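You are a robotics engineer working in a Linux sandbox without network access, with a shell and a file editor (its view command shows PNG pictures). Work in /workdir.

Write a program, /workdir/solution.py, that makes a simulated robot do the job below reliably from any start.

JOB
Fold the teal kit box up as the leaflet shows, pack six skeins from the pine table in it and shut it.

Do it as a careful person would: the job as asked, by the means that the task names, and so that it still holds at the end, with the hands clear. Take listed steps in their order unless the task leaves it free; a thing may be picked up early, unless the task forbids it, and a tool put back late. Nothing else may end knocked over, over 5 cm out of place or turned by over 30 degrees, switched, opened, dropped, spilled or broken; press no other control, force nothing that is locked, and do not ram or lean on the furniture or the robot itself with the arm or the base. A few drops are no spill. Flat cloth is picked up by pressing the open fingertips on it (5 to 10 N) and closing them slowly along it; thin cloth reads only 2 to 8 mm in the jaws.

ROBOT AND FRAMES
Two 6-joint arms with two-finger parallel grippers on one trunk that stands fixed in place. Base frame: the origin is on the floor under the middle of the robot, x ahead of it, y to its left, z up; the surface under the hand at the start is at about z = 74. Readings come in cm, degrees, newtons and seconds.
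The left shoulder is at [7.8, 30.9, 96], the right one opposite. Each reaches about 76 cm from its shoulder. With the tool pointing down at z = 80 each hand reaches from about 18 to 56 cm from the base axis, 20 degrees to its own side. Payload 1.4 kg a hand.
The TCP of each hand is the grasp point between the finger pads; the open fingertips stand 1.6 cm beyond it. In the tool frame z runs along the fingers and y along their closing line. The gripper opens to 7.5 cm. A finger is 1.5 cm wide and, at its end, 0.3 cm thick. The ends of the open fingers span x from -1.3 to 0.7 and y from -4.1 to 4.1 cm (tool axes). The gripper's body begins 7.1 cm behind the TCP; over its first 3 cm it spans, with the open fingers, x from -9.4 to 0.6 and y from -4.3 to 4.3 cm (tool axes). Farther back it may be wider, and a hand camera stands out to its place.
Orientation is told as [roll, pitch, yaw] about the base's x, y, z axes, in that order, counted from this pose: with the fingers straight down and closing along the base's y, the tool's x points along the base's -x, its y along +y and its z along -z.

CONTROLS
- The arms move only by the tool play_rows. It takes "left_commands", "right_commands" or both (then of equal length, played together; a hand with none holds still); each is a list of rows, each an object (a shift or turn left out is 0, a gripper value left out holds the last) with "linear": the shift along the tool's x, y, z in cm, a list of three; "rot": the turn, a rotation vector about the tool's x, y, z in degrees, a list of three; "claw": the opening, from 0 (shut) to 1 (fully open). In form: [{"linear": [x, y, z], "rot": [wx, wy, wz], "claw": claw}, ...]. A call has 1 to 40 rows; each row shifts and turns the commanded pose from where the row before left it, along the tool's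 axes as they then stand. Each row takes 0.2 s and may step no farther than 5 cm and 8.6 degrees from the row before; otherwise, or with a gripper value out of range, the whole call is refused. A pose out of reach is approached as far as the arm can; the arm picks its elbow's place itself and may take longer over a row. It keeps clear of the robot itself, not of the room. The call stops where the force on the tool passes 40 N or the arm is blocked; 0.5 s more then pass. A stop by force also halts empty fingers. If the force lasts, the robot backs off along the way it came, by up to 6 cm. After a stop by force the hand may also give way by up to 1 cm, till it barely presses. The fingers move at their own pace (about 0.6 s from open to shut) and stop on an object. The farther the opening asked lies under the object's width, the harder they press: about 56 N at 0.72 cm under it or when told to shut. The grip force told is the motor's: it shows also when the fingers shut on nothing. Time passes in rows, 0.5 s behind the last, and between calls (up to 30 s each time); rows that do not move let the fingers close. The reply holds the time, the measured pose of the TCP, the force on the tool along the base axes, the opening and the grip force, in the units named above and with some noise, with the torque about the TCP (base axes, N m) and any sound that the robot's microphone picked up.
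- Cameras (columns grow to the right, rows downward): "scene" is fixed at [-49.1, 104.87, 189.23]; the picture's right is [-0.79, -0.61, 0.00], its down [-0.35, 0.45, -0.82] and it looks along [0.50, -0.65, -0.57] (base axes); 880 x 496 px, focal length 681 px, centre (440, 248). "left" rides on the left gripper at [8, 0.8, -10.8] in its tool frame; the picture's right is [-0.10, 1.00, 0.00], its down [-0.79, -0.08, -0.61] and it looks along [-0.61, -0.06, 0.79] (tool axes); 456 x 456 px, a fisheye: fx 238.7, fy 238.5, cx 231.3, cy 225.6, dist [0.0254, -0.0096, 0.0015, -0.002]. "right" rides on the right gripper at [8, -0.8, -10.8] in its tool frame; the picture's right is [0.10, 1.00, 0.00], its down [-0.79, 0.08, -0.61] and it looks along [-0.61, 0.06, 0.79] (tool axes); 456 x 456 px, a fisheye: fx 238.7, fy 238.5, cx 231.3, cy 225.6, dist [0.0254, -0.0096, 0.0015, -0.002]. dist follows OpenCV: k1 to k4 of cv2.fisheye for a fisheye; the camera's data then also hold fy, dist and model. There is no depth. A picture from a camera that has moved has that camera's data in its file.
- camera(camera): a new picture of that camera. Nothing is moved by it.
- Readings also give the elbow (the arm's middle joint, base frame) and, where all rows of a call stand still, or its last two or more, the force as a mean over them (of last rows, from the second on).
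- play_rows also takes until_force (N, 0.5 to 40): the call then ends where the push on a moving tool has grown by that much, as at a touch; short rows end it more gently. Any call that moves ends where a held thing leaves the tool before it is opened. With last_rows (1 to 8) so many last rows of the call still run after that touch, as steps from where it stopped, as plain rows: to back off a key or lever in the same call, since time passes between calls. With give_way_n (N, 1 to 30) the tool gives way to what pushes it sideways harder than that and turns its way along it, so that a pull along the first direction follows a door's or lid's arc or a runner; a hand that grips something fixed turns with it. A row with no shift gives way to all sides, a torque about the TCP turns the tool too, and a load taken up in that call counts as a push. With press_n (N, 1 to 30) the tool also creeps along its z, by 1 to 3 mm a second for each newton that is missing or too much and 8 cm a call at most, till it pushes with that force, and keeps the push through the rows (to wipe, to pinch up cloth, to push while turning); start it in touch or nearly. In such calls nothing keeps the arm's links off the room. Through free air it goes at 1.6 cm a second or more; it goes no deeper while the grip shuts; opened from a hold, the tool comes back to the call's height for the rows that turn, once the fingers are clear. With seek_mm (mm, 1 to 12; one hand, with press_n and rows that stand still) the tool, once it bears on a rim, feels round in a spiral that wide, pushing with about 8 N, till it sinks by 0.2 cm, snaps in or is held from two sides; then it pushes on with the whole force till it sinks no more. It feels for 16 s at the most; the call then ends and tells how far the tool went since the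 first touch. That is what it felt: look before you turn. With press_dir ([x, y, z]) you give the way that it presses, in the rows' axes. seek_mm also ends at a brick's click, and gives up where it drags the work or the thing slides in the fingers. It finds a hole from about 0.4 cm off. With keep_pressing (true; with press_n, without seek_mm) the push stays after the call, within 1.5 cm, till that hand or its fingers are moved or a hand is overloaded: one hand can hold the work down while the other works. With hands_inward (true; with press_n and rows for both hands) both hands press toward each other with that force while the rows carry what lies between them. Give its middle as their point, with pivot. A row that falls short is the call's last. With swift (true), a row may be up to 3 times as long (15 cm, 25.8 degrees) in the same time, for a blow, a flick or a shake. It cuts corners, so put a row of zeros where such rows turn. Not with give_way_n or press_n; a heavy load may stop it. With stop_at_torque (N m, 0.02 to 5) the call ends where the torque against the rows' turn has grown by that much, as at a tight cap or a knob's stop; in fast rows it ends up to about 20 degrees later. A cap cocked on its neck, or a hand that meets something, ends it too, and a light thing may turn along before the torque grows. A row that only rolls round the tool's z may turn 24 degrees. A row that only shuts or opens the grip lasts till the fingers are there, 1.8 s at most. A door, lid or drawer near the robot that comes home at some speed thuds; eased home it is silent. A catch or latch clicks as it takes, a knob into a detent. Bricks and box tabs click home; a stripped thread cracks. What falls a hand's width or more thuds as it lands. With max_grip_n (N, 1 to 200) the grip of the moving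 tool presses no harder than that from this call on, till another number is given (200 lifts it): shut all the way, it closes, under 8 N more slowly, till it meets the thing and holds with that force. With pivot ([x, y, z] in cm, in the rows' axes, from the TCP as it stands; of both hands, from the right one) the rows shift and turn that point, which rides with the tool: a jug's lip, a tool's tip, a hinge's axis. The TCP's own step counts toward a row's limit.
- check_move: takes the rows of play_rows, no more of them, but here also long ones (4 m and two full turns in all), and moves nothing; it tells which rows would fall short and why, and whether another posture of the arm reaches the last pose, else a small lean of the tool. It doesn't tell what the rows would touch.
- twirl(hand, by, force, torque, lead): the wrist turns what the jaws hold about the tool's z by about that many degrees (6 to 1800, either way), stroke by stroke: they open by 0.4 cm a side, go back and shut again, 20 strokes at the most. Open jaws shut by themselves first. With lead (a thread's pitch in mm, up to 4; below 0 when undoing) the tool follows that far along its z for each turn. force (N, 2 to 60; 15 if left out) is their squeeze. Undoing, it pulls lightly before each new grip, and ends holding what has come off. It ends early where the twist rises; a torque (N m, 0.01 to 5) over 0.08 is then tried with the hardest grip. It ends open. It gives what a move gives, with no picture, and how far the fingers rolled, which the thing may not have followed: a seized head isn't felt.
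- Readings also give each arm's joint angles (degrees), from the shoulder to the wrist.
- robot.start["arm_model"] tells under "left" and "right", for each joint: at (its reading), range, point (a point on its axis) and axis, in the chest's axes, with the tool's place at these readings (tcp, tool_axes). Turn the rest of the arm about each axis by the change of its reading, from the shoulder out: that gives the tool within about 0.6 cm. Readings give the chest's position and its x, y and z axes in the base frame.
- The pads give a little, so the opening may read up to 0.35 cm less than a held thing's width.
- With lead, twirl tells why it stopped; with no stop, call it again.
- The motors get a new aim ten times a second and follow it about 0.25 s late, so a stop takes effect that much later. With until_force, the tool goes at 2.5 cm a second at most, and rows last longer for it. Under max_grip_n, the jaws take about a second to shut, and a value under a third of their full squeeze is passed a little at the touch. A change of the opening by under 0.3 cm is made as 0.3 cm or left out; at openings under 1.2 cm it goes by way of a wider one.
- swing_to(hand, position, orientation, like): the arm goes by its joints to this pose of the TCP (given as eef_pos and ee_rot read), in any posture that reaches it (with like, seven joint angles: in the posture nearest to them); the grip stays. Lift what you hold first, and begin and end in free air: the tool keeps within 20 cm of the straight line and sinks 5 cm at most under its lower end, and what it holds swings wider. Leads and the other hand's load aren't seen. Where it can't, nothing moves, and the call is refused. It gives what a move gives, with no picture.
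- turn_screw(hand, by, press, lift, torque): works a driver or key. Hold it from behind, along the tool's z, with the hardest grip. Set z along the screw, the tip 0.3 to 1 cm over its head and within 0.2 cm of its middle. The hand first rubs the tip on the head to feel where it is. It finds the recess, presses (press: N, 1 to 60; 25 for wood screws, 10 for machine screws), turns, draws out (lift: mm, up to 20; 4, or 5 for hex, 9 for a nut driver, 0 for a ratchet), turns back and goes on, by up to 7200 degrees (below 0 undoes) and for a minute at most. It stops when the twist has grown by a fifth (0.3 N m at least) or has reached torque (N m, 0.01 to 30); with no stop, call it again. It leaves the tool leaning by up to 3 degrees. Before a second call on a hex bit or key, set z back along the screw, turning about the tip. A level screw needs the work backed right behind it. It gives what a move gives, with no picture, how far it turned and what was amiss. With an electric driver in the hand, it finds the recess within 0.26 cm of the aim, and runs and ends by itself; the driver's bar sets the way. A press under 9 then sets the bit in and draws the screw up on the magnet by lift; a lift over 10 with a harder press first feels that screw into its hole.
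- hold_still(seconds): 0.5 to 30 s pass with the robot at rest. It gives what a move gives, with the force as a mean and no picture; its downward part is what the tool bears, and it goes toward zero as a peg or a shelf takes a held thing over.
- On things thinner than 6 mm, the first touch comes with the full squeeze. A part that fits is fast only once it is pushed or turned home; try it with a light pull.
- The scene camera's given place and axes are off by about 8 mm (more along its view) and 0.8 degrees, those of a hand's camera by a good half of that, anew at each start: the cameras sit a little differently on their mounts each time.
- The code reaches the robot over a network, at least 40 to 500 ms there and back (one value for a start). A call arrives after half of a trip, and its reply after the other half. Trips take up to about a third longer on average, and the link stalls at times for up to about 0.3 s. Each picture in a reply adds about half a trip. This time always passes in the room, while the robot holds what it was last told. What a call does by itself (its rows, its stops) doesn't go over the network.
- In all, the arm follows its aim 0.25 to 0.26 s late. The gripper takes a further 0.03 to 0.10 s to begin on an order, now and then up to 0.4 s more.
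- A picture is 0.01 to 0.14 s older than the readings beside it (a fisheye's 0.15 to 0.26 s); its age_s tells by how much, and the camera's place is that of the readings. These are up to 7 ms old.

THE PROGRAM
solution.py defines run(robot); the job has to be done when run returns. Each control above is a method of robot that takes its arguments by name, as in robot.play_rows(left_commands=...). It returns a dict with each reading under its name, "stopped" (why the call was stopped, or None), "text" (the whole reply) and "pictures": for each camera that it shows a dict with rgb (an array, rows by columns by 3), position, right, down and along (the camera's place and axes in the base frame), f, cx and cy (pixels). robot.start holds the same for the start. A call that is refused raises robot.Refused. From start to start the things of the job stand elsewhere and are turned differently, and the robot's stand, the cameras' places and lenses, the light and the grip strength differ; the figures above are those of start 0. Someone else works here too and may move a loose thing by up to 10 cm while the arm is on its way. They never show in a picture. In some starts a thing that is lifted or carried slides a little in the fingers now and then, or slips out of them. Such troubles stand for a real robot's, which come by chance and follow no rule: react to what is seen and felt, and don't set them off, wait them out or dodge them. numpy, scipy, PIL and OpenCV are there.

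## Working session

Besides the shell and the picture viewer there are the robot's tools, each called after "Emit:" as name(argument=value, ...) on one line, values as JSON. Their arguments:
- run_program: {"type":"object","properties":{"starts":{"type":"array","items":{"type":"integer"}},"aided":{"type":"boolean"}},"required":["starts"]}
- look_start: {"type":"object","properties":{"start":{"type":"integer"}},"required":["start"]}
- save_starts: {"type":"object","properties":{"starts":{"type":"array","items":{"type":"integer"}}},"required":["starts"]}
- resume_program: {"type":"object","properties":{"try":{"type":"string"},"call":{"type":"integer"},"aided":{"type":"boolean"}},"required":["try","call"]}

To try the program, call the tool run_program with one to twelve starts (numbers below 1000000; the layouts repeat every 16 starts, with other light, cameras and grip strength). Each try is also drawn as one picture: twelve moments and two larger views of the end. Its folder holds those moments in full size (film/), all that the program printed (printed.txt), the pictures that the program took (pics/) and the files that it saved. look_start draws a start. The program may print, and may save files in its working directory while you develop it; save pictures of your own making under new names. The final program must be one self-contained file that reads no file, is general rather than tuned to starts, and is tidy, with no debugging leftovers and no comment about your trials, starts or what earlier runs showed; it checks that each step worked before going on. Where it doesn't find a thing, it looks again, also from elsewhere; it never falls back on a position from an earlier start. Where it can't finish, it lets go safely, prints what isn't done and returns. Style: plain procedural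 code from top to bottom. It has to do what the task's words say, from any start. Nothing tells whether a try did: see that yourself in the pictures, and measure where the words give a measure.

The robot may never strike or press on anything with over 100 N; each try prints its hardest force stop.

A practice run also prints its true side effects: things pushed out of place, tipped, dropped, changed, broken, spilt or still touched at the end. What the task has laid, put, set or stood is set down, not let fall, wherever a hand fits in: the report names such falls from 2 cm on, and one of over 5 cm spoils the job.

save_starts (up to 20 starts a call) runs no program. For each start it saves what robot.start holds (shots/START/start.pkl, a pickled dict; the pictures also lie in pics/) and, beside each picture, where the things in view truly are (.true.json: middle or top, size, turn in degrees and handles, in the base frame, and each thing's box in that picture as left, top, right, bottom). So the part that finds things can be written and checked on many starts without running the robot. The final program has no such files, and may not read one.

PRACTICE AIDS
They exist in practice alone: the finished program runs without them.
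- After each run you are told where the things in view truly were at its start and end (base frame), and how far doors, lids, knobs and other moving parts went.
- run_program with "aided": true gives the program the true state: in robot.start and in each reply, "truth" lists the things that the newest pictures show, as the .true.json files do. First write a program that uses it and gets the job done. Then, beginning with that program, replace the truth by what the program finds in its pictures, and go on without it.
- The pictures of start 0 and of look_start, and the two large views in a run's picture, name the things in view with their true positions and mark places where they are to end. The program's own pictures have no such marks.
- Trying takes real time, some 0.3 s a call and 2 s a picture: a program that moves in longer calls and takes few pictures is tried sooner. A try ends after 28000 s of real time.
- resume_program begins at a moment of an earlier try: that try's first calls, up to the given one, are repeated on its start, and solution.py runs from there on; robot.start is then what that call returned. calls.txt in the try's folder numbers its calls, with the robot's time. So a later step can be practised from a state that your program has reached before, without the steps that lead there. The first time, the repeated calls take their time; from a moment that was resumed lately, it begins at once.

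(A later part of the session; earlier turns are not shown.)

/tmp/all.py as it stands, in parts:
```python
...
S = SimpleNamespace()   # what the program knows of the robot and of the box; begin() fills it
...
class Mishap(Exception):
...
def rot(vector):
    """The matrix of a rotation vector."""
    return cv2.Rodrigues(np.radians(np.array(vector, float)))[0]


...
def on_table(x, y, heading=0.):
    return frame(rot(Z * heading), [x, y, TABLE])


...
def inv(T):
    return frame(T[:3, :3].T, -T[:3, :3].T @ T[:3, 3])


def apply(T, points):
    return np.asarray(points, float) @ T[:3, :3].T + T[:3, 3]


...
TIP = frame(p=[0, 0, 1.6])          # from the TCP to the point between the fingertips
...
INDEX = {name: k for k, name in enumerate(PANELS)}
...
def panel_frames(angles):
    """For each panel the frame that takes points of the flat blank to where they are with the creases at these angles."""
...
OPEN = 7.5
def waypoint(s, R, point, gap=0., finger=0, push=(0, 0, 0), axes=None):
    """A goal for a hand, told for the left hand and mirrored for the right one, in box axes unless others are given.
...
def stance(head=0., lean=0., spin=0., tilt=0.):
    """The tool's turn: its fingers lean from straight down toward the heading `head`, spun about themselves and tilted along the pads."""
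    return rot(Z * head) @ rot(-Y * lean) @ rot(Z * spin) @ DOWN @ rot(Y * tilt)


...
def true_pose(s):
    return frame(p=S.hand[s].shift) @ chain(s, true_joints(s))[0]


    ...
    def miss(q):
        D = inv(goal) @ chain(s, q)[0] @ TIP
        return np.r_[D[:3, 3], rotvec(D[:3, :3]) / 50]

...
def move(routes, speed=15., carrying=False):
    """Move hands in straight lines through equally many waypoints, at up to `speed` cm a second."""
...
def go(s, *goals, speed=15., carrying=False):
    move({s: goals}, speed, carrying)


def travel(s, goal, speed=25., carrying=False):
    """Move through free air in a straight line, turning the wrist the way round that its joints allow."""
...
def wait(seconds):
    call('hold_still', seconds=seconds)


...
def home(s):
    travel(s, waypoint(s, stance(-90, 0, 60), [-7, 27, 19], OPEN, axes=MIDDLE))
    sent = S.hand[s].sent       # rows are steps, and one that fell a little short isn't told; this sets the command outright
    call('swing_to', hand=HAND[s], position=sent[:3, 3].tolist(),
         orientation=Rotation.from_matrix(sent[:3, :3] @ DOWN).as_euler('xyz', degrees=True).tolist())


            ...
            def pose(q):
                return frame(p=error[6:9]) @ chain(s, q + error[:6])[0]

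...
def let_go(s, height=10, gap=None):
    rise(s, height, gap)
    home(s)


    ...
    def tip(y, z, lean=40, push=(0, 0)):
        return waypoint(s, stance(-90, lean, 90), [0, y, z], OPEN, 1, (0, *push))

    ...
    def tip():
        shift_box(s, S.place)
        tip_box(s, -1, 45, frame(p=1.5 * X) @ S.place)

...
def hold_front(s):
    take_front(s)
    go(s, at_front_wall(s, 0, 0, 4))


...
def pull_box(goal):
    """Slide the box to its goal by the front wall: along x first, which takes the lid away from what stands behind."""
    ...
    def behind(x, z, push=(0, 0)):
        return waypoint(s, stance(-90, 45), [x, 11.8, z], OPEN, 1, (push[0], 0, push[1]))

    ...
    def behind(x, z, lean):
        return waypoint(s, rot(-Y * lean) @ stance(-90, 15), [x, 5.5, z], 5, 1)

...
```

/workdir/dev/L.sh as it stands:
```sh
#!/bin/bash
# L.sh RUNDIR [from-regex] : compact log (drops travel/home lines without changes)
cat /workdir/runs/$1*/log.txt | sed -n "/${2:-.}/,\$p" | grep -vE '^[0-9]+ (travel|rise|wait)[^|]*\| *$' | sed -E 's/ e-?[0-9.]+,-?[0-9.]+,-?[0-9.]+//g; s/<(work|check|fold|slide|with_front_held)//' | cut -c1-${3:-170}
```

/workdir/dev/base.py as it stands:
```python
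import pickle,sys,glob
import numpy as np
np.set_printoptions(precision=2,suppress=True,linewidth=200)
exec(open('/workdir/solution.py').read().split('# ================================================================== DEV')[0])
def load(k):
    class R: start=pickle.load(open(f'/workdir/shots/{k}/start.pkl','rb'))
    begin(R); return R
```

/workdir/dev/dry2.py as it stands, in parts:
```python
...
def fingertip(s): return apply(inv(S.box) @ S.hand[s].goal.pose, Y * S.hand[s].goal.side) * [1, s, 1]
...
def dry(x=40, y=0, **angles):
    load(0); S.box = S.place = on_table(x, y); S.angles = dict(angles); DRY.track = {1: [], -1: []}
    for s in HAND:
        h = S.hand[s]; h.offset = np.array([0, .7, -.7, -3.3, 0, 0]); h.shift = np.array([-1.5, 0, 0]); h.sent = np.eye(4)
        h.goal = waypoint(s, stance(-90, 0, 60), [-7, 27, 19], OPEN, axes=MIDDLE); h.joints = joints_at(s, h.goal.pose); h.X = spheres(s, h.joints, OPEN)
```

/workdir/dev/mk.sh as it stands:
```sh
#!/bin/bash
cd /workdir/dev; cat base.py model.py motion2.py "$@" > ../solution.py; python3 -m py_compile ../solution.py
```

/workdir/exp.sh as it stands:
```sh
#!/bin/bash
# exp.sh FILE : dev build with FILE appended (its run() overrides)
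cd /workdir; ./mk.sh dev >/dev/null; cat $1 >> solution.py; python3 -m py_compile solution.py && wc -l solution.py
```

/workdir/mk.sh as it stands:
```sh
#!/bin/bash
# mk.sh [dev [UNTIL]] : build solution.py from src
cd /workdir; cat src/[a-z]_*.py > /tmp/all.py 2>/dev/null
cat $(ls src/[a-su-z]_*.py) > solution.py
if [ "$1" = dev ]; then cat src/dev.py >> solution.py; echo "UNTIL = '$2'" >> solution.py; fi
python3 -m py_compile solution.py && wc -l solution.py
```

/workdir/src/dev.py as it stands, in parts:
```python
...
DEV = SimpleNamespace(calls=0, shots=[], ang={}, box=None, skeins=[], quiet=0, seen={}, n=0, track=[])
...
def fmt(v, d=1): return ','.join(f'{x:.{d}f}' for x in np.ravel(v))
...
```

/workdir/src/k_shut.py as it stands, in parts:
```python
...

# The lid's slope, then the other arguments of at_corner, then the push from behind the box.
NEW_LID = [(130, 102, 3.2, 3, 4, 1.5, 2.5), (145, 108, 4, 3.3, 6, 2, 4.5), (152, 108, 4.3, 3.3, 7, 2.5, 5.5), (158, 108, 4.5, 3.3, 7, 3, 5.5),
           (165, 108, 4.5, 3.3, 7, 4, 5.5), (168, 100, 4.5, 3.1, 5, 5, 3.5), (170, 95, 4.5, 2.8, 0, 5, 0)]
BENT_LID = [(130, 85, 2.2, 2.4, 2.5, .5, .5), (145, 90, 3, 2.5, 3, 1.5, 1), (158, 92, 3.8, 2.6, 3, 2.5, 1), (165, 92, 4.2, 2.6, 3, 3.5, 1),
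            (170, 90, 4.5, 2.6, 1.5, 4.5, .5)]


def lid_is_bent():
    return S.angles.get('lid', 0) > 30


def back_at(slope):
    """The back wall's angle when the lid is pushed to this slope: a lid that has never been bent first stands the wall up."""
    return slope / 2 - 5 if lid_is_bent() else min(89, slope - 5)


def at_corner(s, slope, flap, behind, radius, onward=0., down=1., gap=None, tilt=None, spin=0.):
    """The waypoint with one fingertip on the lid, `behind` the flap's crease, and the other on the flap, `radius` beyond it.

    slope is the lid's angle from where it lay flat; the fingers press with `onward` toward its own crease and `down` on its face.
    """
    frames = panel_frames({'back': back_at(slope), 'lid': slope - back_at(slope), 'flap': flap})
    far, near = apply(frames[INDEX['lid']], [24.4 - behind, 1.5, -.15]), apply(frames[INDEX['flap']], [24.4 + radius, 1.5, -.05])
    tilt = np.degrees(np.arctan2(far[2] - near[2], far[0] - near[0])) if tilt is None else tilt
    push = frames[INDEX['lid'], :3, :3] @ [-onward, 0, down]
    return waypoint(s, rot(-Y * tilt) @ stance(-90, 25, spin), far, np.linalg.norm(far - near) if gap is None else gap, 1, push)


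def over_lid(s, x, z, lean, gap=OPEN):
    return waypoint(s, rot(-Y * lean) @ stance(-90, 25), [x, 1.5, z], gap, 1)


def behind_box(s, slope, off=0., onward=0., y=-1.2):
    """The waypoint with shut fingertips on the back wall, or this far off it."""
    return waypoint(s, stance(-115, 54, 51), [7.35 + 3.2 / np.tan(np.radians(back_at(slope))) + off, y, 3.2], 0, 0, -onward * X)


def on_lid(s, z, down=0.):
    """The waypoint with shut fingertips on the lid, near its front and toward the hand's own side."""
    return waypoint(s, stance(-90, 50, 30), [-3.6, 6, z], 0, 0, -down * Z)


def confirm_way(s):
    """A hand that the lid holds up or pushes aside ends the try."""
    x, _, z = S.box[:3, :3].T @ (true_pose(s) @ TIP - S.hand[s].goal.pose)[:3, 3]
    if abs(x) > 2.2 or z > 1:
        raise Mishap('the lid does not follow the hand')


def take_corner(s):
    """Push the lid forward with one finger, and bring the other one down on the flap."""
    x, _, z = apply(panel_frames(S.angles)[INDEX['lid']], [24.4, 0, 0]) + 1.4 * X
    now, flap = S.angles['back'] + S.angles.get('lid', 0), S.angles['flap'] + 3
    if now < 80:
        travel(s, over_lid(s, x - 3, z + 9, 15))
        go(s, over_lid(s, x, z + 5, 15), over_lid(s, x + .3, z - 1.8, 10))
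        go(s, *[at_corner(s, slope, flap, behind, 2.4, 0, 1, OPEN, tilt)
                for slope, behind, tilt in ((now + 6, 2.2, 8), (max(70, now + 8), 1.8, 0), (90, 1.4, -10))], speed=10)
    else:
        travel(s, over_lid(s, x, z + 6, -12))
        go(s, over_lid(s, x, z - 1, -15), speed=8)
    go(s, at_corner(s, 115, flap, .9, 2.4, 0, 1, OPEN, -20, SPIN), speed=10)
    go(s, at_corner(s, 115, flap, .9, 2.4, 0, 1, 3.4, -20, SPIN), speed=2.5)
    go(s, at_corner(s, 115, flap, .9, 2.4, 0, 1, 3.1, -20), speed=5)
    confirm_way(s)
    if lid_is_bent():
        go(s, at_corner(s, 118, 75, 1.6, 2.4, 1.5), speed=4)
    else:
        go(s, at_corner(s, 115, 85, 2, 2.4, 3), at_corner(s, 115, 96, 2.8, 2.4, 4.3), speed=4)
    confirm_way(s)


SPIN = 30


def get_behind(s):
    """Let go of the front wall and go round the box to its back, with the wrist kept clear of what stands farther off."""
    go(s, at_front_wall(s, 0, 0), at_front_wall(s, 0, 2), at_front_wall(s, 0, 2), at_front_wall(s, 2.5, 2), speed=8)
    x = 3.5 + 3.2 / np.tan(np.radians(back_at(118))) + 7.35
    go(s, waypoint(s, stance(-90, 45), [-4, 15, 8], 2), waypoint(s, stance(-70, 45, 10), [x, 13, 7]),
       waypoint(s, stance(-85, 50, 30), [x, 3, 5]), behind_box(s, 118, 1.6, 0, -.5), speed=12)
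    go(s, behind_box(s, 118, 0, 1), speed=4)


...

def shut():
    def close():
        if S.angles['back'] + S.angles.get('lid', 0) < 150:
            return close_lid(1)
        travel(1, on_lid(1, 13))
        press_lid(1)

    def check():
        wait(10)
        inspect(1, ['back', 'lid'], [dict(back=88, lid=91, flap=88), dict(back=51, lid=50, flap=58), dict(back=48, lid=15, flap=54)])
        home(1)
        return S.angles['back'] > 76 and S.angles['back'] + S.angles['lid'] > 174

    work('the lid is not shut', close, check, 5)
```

```bash
cd /workdir
python3 - <<'EOF'
p='src/k_shut.py'; s=open(p).read()
old=s[s.index("# The lid's slope, then"):s.index("def at_corner(")]
new='''# The lid's slope, then the other arguments of at_corner, then the push from behind the box.
CLOSING = [(130, 88, 3.9, 2.3, 4, .5, 2), (142, 108, 3.7, 2.3, 7, .5, 4.5), (152, 110, 3.7, 2.3, 8, .5, 6), (160, 110, 3.7, 2.3, 8.5, .5, 6.5),
           (164, 110, 3.7, 2.3, 8.5, 1, 7), (168, 110, 3.7, 2.3, 8.5, 1, 7)]
BACK = 89       # a lid that is pushed forward first stands the back wall up, and only then bends at its own crease


'''
s=s.replace(old,new)
s=s.replace("frames = panel_frames({'back': back_at(slope), 'lid': slope - back_at(slope), 'flap': flap})","back = min(BACK, slope - 5)\n    frames = panel_frames({'back': back, 'lid': slope - back, 'flap': flap})")
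s=s.replace("behind, 1.5, -.15]","behind, .5, -.15]").replace("radius, 1.5, -.05]","radius, .5, -.05]").replace("[x, 1.5, z], gap, 1)","[x, .5, z], gap, 1)")
s=s.replace("def behind_box(s, slope, off=0., onward=0., y=-1.2):","def behind_box(s, off=0., onward=0., y=-1.2):").replace("[7.35 + 3.2 / np.tan(np.radians(back_at(slope))) + off, y, 3.2]","[7.4 + off, y, 3.2]")
old=s[s.index("def on_lid("):s.index("def confirm_way(")]
s=s.replace(old,'')
s=s.replace('''    if lid_is_bent():
        go(s, at_corner(s, 118, 75, 1.6, 2.4, 1.5), speed=4)
    else:
        go(s, at_corner(s, 115, 85, 2, 2.4, 3), at_corner(s, 115, 96, 2.8, 2.4, 4.3), speed=4)
''','''    go(s, at_corner(s, 115, 85, 2, 2.4, 3), at_corner(s, 115, 96, 2.8, 2.4, 4.3), speed=4)
''').replace("SPIN = 30\n\n\n","").replace("SPIN","30")
old=s[s.index("    x = 3.5 + 3.2"):s.index("def shut():")]
new='''    go(s, waypoint(s, stance(-90, 45), [-4, 15, 8], 2), waypoint(s, stance(-70, 45, 10), [11, 13, 7]),
       waypoint(s, stance(-85, 50, 30), [11, 3, 5]), behind_box(s, 1.6, 0, -.5), speed=12)
    go(s, behind_box(s, 0, 1), speed=4)


def press_lid(s):
    """Press the lid down level with one fingertip, and give its creases time to set."""
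    for down in range(2, 11, 2):
        go(s, over_lid(s, -1.8, 5.1, -10, down), speed=3)
        if fingertip(s)[2] < 5.25:
            break
    wait(7)
    go(s, over_lid(s, -1.8, 6, -10), speed=3)


def close_lid(s):
    """One hand bends the flap in while it lowers the lid. The other holds the box, first by its front and then from behind."""
    pull_box(S.place)
    hold_front(-s)
    take_corner(s)
    get_behind(-s)
    for *corner, onward in CLOSING:
        move({s: [at_corner(s, *corner)], -s: [behind_box(-s, 0, onward)]}, speed=5)
        confirm_way(s)
    move({s: [at_corner(s, 168, 85, 3.7, 2.2, 1, 2)], -s: [behind_box(-s, 0, 1)]}, speed=4)
    move({s: [at_corner(s, 169, 85, 3.7, 1, 0, 2.5, 5.2, -10)], -s: [behind_box(-s)]}, speed=4)     # takes the near fingertip away
    press_lid(s)
    go(-s, behind_box(-s, 2, 0, -.5), waypoint(-s, stance(-85, 50, 30), [11, 3, 6]), waypoint(-s, stance(-70, 45, 10), [10, 13, 10]))
    home(-s)
    let_go(s, 19)


'''
s=s.replace(old,new)
s=s.replace("def over_lid(s, x, z, lean, gap=OPEN):\n    return waypoint(s, rot(-Y * lean) @ stance(-90, 25), [x, .5, z], gap, 1)","def over_lid(s, x, z, lean, down=0.):\n    return waypoint(s, rot(-Y * lean) @ stance(-90, 25), [x, .5, z], OPEN, 1, -down * Z)")
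s=s.replace('''        travel(1, on_lid(1, 13))
        press_lid(1)
''','''        travel(1, over_lid(1, -1.8, 13, -10))
        press_lid(1)
        let_go(1, 19)
''')
open(p,'w').write(s)
EOF
cat > x/c1.py <<'EOF'
UNTIL='one'
_tstate=tstate
def tstate():
    out=_tstate()
    if S.hand[1].goal.pose[2,3]<92 and DEV.box and 'back' in DEV.ang:
        B=on_table(DEV.box[0],DEV.box[1],DEV.box[3]); F=panel_frames(DEV.ang); T=inv(B)@true_pose(1)@TIP
        near,far=apply(T,[[0,-opening(1)/2,0],[0,opening(1)/2,0]])
        n=apply(inv(F[INDEX['flap']]),near); f=apply(inv(F[INDEX['lid']]),far); tip=apply(F[INDEX['flap']],[28.2,0,0])
        out+=f' NEAR {fmt(near[::2])} r={n[0]-24.4:.1f},{n[2]:.1f} b={24.4-f[0]:.1f},{f[2]:.1f} TIP {fmt(tip[::2],2)}'
    return out
EOF
./exp.sh x/c1.py; cat > tmp/d2.py <<'EOF'
exec(open('/workdir/dev/base.py').read()); exec(open('/workdir/dev/dry2.py').read())
def opening(s): return .9
def confirm_way(s): pass
dry(34.5,0,back=44,flap=54); close_lid(1)
EOF
python3 tmp/d2.py
```

```text
1849 solution.py
   L take_corner:1602 hands=2.2finger/j5
   L take_corner:1603 hands=2.5finger/j5
   L take_corner:1604 hands=4.0finger/j5
   L take_corner:1606 hands=3.7finger/j5
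   R get_behind:1612 hands=3.6finger/j5
   R get_behind:1613 hands=4.0finger/body
   R get_behind:1615 hands=3.8finger/fore
```

Emit:
resume_program(try="073_start14", call=831, aided=true)

```text
start 14: the program ran to its end; ended at 1586 s after 58 calls; force stops 0; side effects: none; picture: runs/077_start14/film.png
truly, at the start (base frame, cm): teal kit box middle [37.6, -0.9, 74.1], turned -81.0 degrees; skein middle [39.2, -24.3, 75.3], turned -27.0 degrees; teal kit box inside top [37.8, -0.9, 74.3], turned -81.0 degrees; skein middle [47.1, -21.5, 75.3], turned 6.0 degrees; skein middle [30.0, -23.0, 75.3], turned -75.0 degrees; skein middle [53.0, 19.8, 75.3], turned -93.0 degrees; skein middle [29.1, 19.1, 75.3], turned -178.0 degrees; skein middle [40.4, 20.4, 75.3], turned -125.0 degrees; teal kit box right front ear middle [30.2, -14.3, 74.1], turned to -0.0 degrees (shut 90.0, open 0.0); teal kit box right side middle [39.6, -12.8, 74.1], turned to 0.0 degrees (shut 90.0, open 0.0); teal kit box front wall middle [28.5, -2.4, 74.1], turned to -0.0 degrees (shut 90.0, open 0.0); teal kit box wall top middle [25.8, -2.9, 74.1], turned to -0.0 degrees (shut 90.0, open 0.0); teal kit box inner wall middle [23.2, -3.3, 74.1], turned to -0.0 degrees (shut 90.0, open 0.0); teal kit box right back ear middle [48.7, -11.3, 74.1], turned to 0.0 degrees (shut 90.0, open 0.0); teal kit box left front ear middle [26.3, 9.4, 74.1], turned to -0.0 degrees (shut 90.0, open 0.0); teal kit box left side middle [35.7, 10.9, 74.1], turned to 0.0 degrees (shut 90.0, open 0.0)
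truly, at the end (base frame, cm): teal kit box middle [31.7, 0.4, 74.1], turned -89.0 degrees; skein middle [29.5, 6.2, 75.6], turned -178.0 degrees; teal kit box inside top [31.9, 0.4, 74.3], turned -89.0 degrees; skein middle [34.7, 0.3, 75.6], turned -126.0 degrees; skein middle [29.3, 0.3, 75.6], turned 2.0 degrees; skein middle [34.6, 6.4, 75.6], turned -93.0 degrees; skein middle [34.3, -5.5, 75.6], turned -26.0 degrees; skein middle [29.1, -5.4, 75.6], turned -104.0 degrees; teal kit box wall top middle [25.1, 0.3, 78.9], turned to 77.6 degrees (shut 90.0, open 0.0); leaf pair middle [27.5, 36.8, 79.5], turned 0.0 degrees; teal kit box inner wall middle [25.5, 0.3, 76.7], turned to 101.3 degrees (shut 90.0, open 0.0); teal kit box front wall middle [24.8, 0.3, 76.5], turned to 89.5 degrees (shut 90.0, open 0.0); leaf pair middle [27.5, 42.0, 79.5], turned 0.0 degrees; teal kit box right side middle [31.8, -9.3, 76.5], turned to 88.7 degrees (shut 90.0, open 0.0); teal kit box lid flap middle [49.8, 0.7, 87.8], turned to 69.4 degrees (shut 90.0, open 0.0); teal kit box right back ear middle [38.4, -6.6, 76.6], turned to 88.5 degrees (shut 90.0, open 0.0)
truly, parts that move: teal kit box right front ear turns from 90 (shut) to 0 (open) degrees: -0 at the start, -0 to 89.6 on the way, 89.6 at the end; teal kit box right side turns from 90 (shut) to 0 (open) degrees: 0 at the start, 0 to 90.6 on the way, 88.7 at the end; teal kit box front wall turns from 90 (shut) to 0 (open) degrees: -0 at the start, -0 to 90.5 on the way, 89.5 at the end; teal kit box wall top turns from 90 (shut) to 0 (open) degrees: -0 at the start, -0 to 77.8 on the way, 77.6 at the end; teal kit box inner wall turns from 90 (shut) to 0 (open) degrees: -0 at the start, -0 to 102.7 on the way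, 101.3 at the end; teal kit box right back ear turns from 90 (shut) to 0 (open) degrees: 0 at the start, 0 to 90 on the way, 88.5 at the end; teal kit box left front ear turns from 90 (shut) to 0 (open) degrees: -0 at the start, -0 to -0 on the way, -0 at the end; teal kit box left side turns from 90 (shut) to 0 (open) degrees: 0 at the start, 0 to 88.7 on the way, 88.7 at the end
GAVE UP GiveUp('the box could not be made out')
```

```bash
cd /workdir; dev/L.sh 077_start14 'resumed' 230 | tail -n +11 | sed -E 's/<close(_lid)?//' | head -60
```

```text
843 take_corner:1604 L 1.83,-0.03,15.98 F-0,1,-1 o3.1 | flap=57 lid=25 NEAR -1.1,17.1 r=2.4,-0.3 b=0.6,-0.2 TIP -2.55,16.92
844 take_corner:1606 L 2.64,0.13,14.23 F1,1,-4 o3.7 | flap=86 lid=26 back=90 NEAR -0.9,15.6 r=2.2,-0.0 b=2.4,-0.2 TIP -2.38,14.93
845 get_behind:1612 R -6.36,6.83,5.69 F-0,1,1 o2.0 | inner=101 NEAR -0.9,15.6 r=2.2,-0.0 b=2.5,-0.2 TIP -2.38,14.93
846 get_behind:1613 R 8.74,-0.39,3.05 F-0,1,1 o0.0 | flap=87 beR=90 beL=90 NEAR -0.9,15.5 r=2.2,-0.0 b=2.5,-0.2 TIP -2.36,14.89
847 get_behind:1615 R 7.34,-0.78,2.78 F-2,-1,-1 o0.0 |  NEAR -0.9,15.5 r=2.2,-0.0 b=2.5,-0.2 TIP -2.36,14.89
848 close_lid:1635 L 1.49,0.47,11.80 F2,0,-3 o4.9 R 7.22,-0.99,2.89 F-2,0,0 o0.0 | box 34.5,0.2,74.1,1.0,0.0 flap=89 lid=39 NEAR -3.1,13.3 r=2.4,0.1 b=4.0,-0.1 TIP -4.24,12.50
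849 close_lid:1635 L 0.21,0.53,10.49 F4,0,-3 o4.0 R 7.08,-1.03,2.93 F-5,1,0 o0.0 | box 34.4,0.3,74.1,1.0,0.0 flap=115 lid=52 NEAR -3.7,10.4 r=2.3,0.2 b=4.1,-0.3 TIP -4.18,8.96
850 close_lid:1635 L 0.09,0.74,9.51 F5,-0,-3 o4.0 R 6.76,-1.07,2.96 F-5,1,1 o0.0 | box 34.0,0.3,74.1,0.0,0.0 flap=130 back=88 lid=59 NEAR -3.2,8.6 r=3.2,0.2 b=4.9,-0.3 TIP -3.34,8.04
851 close_lid:1635 L 1.77,0.30,10.40 F3,-1,-4 o4.0 R 4.35,-0.96,3.41 F-2,0,1 o0.0 | box 30.8,-0.4,74.2,5.0,0.0 lid=39 back=76 flap=88 beR=89 beL=89 NEAR 2.0,8.6 r=3.4,6.9 b=6.6,-0.2 TIP -1.09,14.82
   BACKOFF Mishap('the lid does not follow the hand')
852 rise:611<back_off:825 L -1.85,-0.10,8.87 F-2,-1,-3 o5.2 | box 30.5,-0.3,74.1,4.0,0.0 lid=42 back=79 flap=82 NEAR -0.2,7.9 r=4.4,6.8 b=6.7,0.2 TIP -2.33,14.33
853 rise:611<back_off:825 R 6.41,-1.23,2.97 F1,2,1 o1.2 | box 30.4,-0.3,74.1,3.0,0.0  NEAR -0.2,7.8 r=4.4,6.8 b=6.8,0.3 TIP -2.33,14.33
854 rise:611<back_off:829 L -3.28,0.71,17.25 F-1,0,1 o5.2 | box 27.7,0.0,74.1,4.0,0.0 flap=70 back=60 lid=32 NEAR 1.2,16.4 r=7.1,3.1 b=-1.3,2.9 TIP 5.27,18.27
855 travel:577<home:619 L -2.53,27.06,18.72 F0,-0,4 o7.3 | box 27.8,0.7,74.1,7.0,0.0 back=48 lid=28
858 travel:577<home:619 R -3.11,27.09,19.09 F0,0,-0 o7.5 | back=49
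   LOOK#1 L inspect:771 True 27.5,0.8,6.4 true 27.8,0.7,74.1,7.0,0.0 back=49.0(49.1) lid=27.5(27.8) fit 160/0.63/0.01/0.15
865 travel:577:1021 R 0.97,9.85,9.97 F-0,-0,1 o4.5 | box 27.8,0.8,74.1,7.0,0.0 back=48
   LOOK#2 R confirm_place:992 False 27.5,0.8,6.4 true 27.8,0.8,74.1,7.0,0.0 fit 79/0.45/0.01/0.12
867 slide:1023 R 2.82,9.03,3.84 F-2,-0,-3 o4.5 | box 27.8,0.8,74.2,7.0,0.0 wR=97 back=15
868 slide:1024 R 2.68,9.10,3.58 F-2,0,-1 o0.8 | box 28.2,1.3,74.1,4.0,0.0 sR=91 wR=78 back=11
869 grip:596:1025 R 2.56,9.23,3.53 F-2,-0,-1 o0.2 | box 27.7,1.2,74.1,5.0,0.0 sR=90 wR=80 back=22
870 slide:1026 R 6.27,10.95,3.77 F1,0,-2 o0.2 | box 31.7,0.4,74.8,1.0,5.0 sR=89
871 rise:611<let_go:835 R 0.94,9.92,9.90 F-0,0,2 o3.0 | box 31.7,0.4,74.1,1.0,0.0 back=25
   LOOK#3 R inspect:771 False 34.5,0.0,0.0 true 31.7,0.4,74.1,1.0,0.0 fit 90/0.40/0.06/0.17
   LOOK#4 R inspect:771 False 34.5,0.0,0.0 true 31.7,0.4,74.1,1.0,0.0 fit 97/0.48/0.08/0.16
   LOOK#5 R inspect:771 False 34.5,0.0,0.0 true 31.7,0.4,74.1,1.0,0.0 fit 77/0.35/0.09/0.19
   LOOK#6 R inspect:771 False 34.5,0.0,0.0 true 31.7,0.4,74.1,1.0,0.0 fit 71/0.49/0.01/0.16
   LOOK#7 R inspect:771 False 34.5,0.0,0.0 true 31.7,0.4,74.1,1.0,0.0 fit 98/0.43/0.06/0.17
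   LOOK#8 R inspect:771 False 34.5,0.0,0.0 true 31.7,0.4,74.1,1.0,0.0 fit 90/0.45/0.08/0.16
   LOOK#9 R inspect:771 False 34.5,0.0,0.0 true 31.7,0.4,74.1,1.0,0.0 fit 77/0.34/0.08/0.19
   LOOK#10 R inspect:771 False 34.5,0.0,0.0 true 31.7,0.4,74.1,1.0,0.0 fit 73/0.50/0.00/0.16
GAVE UP GiveUp('the box could not be made out')
MARK failed_shut call 889 time 1585.4 | sR=89 feR=89 beR=89 sL=88 beL=89 feL=90 back=25 front=90 inner=101 rim=78 wL=94 lid=28 wR=80 flap=70
```

```bash
cd /workdir; ls src dev x; wc -l src/*.py
```

```text
dev:
L.sh
base.py
calfit.py
coll.py
dry.py
dry2.py
e0.py
e1.py
e10.py
e11.py
e12.py
e2.py
e3.py
e4.py
e5.py
e6.py
e7.py
e8.py
e9.py
edges.py
f1.py
f2.py
f3.py
f4.py
f5.py
f6.py
fitflat.py
geo.py
kfit.py
last.sh
log.txt
mk.sh
model.py
motion0.py
motion1.py
motion2.py
plan.py
prof.py
relook.py
shots.pkl
show.py
state_front.pkl
state_half.pkl
state_rolled.pkl
tips.py
v.sh
view.py

src:
a_geometry.py
b_card.py
c_vision.py
d_motion.py
dev.py
e_seeing.py
f_space.py
g_walls.py
h_front.py
i_back.py
j_pack.py
k_shut.py
t_cal.py
t_cal2.py
t_cal3.py
t_cal4.py
t_cal5.py
t_flat.py
t_map.py
t_map2.py
z_run.py

x:
c1.py
lift.py
maps.py
maps2.py
plat.py
touch.py
  142 src/a_geometry.py
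  107 src/b_card.py
  188 src/c_vision.py
  187 src/d_motion.py
  130 src/dev.py
  194 src/e_seeing.py
  214 src/f_space.py
  113 src/g_walls.py
  141 src/h_front.py
  188 src/i_back.py
   76 src/j_pack.py
  109 src/k_shut.py
   39 src/t_cal.py
   32 src/t_cal2.py
   45 src/t_cal3.py
   11 src/t_cal4.py
   43 src/t_cal5.py
   24 src/t_flat.py
   12 src/t_map.py
   28 src/t_map2.py
   49 src/z_run.py
 2072 total
```

```bash
cd /workdir; cat src/k_shut.py; cat x/c1.py; cat exp.sh mk.sh
```

```text
# ------------------------------------------------------------------ shutting the lid

# The lid's slope, then the other arguments of at_corner, then the push from behind the box.
CLOSING = [(130, 88, 3.9, 2.3, 4, .5, 2), (142, 108, 3.7, 2.3, 7, .5, 4.5), (152, 110, 3.7, 2.3, 8, .5, 6), (160, 110, 3.7, 2.3, 8.5, .5, 6.5),
           (164, 110, 3.7, 2.3, 8.5, 1, 7), (168, 110, 3.7, 2.3, 8.5, 1, 7)]
BACK = 89       # a lid that is pushed forward first stands the back wall up, and only then bends at its own crease


def at_corner(s, slope, flap, behind, radius, onward=0., down=1., gap=None, tilt=None, spin=0.):
    """The waypoint with one fingertip on the lid, `behind` the flap's crease, and the other on the flap, `radius` beyond it.

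    slope is the lid's angle from where it lay flat; the fingers press with `onward` toward its own crease and `down` on its face.
    """
    back = min(BACK, slope - 5)
    frames = panel_frames({'back': back, 'lid': slope - back, 'flap': flap})
    far, near = apply(frames[INDEX['lid']], [24.4 - behind, .5, -.15]), apply(frames[INDEX['flap']], [24.4 + radius, .5, -.05])
    tilt = np.degrees(np.arctan2(far[2] - near[2], far[0] - near[0])) if tilt is None else tilt
    push = frames[INDEX['lid'], :3, :3] @ [-onward, 0, down]
    return waypoint(s, rot(-Y * tilt) @ stance(-90, 25, spin), far, np.linalg.norm(far - near) if gap is None else gap, 1, push)


def over_lid(s, x, z, lean, down=0.):
    return waypoint(s, rot(-Y * lean) @ stance(-90, 25), [x, .5, z], OPEN, 1, -down * Z)


def behind_box(s, off=0., onward=0., y=-1.2):
    """The waypoint with shut fingertips on the back wall, or this far off it."""
    return waypoint(s, stance(-115, 54, 51), [7.4 + off, y, 3.2], 0, 0, -onward * X)


def confirm_way(s):
    """A hand that the lid holds up or pushes aside ends the try."""
    x, _, z = S.box[:3, :3].T @ (true_pose(s) @ TIP - S.hand[s].goal.pose)[:3, 3]
    if abs(x) > 2.2 or z > 1:
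        raise Mishap('the lid does not follow the hand')


def take_corner(s):
    """Push the lid forward with one finger, and bring the other one down on the flap."""
    x, _, z = apply(panel_frames(S.angles)[INDEX['lid']], [24.4, 0, 0]) + 1.4 * X
    now, flap = S.angles['back'] + S.angles.get('lid', 0), S.angles['flap'] + 3
    if now < 80:
        travel(s, over_lid(s, x - 3, z + 9, 15))
        go(s, over_lid(s, x, z + 5, 15), over_lid(s, x + .3, z - 1.8, 10))
        go(s, *[at_corner(s, slope, flap, behind, 2.4, 0, 1, OPEN, tilt)
                for slope, behind, tilt in ((now + 6, 2.2, 8), (max(70, now + 8), 1.8, 0), (90, 1.4, -10))], speed=10)
    else:
        travel(s, over_lid(s, x, z + 6, -12))
        go(s, over_lid(s, x, z - 1, -15), speed=8)
    go(s, at_corner(s, 115, flap, .9, 2.4, 0, 1, OPEN, -20, 30), speed=10)
    go(s, at_corner(s, 115, flap, .9, 2.4, 0, 1, 3.4, -20, 30), speed=2.5)
    go(s, at_corner(s, 115, flap, .9, 2.4, 0, 1, 3.1, -20), speed=5)
    confirm_way(s)
    go(s, at_corner(s, 115, 85, 2, 2.4, 3), at_corner(s, 115, 96, 2.8, 2.4, 4.3), speed=4)
    confirm_way(s)


def get_behind(s):
    """Let go of the front wall and go round the box to its back, with the wrist kept clear of what stands farther off."""
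    go(s, at_front_wall(s, 0, 0), at_front_wall(s, 0, 2), at_front_wall(s, 0, 2), at_front_wall(s, 2.5, 2), speed=8)
    go(s, waypoint(s, stance(-90, 45), [-4, 15, 8], 2), waypoint(s, stance(-70, 45, 10), [11, 13, 7]),
       waypoint(s, stance(-85, 50, 30), [11, 3, 5]), behind_box(s, 1.6, 0, -.5), speed=12)
    go(s, behind_box(s, 0, 1), speed=4)


def press_lid(s):
    """Press the lid down level with one fingertip, and give its creases time to set."""
    for down in range(2, 11, 2):
        go(s, over_lid(s, -1.8, 5.1, -10, down), speed=3)
        if fingertip(s)[2] < 5.25:
            break
    wait(7)
    go(s, over_lid(s, -1.8, 6, -10), speed=3)


def close_lid(s):
    """One hand bends the flap in while it lowers the lid. The other holds the box, first by its front and then from behind."""
    pull_box(S.place)
    hold_front(-s)
    take_corner(s)
    get_behind(-s)
    for *corner, onward in CLOSING:
        move({s: [at_corner(s, *corner)], -s: [behind_box(-s, 0, onward)]}, speed=5)
        confirm_way(s)
    move({s: [at_corner(s, 168, 85, 3.7, 2.2, 1, 2)], -s: [behind_box(-s, 0, 1)]}, speed=4)
    move({s: [at_corner(s, 169, 85, 3.7, 1, 0, 2.5, 5.2, -10)], -s: [behind_box(-s)]}, speed=4)     # takes the near fingertip away
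    press_lid(s)
    go(-s, behind_box(-s, 2, 0, -.5), waypoint(-s, stance(-85, 50, 30), [11, 3, 6]), waypoint(-s, stance(-70, 45, 10), [10, 13, 10]))
    home(-s)
    let_go(s, 19)


def shut():
    def close():
        if S.angles['back'] + S.angles.get('lid', 0) < 150:
            return close_lid(1)
        travel(1, over_lid(1, -1.8, 13, -10))
        press_lid(1)
        let_go(1, 19)

    def check():
        wait(10)
        inspect(1, ['back', 'lid'], [dict(back=88, lid=91, flap=88), dict(back=51, lid=50, flap=58), dict(back=48, lid=15, flap=54)])
        home(1)
        return S.angles['back'] > 76 and S.angles['back'] + S.angles['lid'] > 174

    work('the lid is not shut', close, check, 5)
UNTIL='one'
_tstate=tstate
def tstate():
    out=_tstate()
    if S.hand[1].goal.pose[2,3]<92 and DEV.box and 'back' in DEV.ang:
        B=on_table(DEV.box[0],DEV.box[1],DEV.box[3]); F=panel_frames(DEV.ang); T=inv(B)@true_pose(1)@TIP
        near,far=apply(T,[[0,-opening(1)/2,0],[0,opening(1)/2,0]])
        n=apply(inv(F[INDEX['flap']]),near); f=apply(inv(F[INDEX['lid']]),far); tip=apply(F[INDEX['flap']],[28.2,0,0])
        out+=f' NEAR {fmt(near[::2])} r={n[0]-24.4:.1f},{n[2]:.1f} b={24.4-f[0]:.1f},{f[2]:.1f} TIP {fmt(tip[::2],2)}'
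    return out
#!/bin/bash
# exp.sh FILE : dev build with FILE appended (its run() overrides)
cd /workdir; ./mk.sh dev >/dev/null; cat $1 >> solution.py; python3 -m py_compile solution.py && wc -l solution.py
#!/bin/bash
# mk.sh [dev [UNTIL]] : build solution.py from src
cd /workdir; cat src/[a-z]_*.py > /tmp/all.py 2>/dev/null
cat $(ls src/[a-su-z]_*.py) > solution.py
if [ "$1" = dev ]; then cat src/dev.py >> solution.py; echo "UNTIL = '$2'" >> solution.py; fi
python3 -m py_compile solution.py && wc -l solution.py
```

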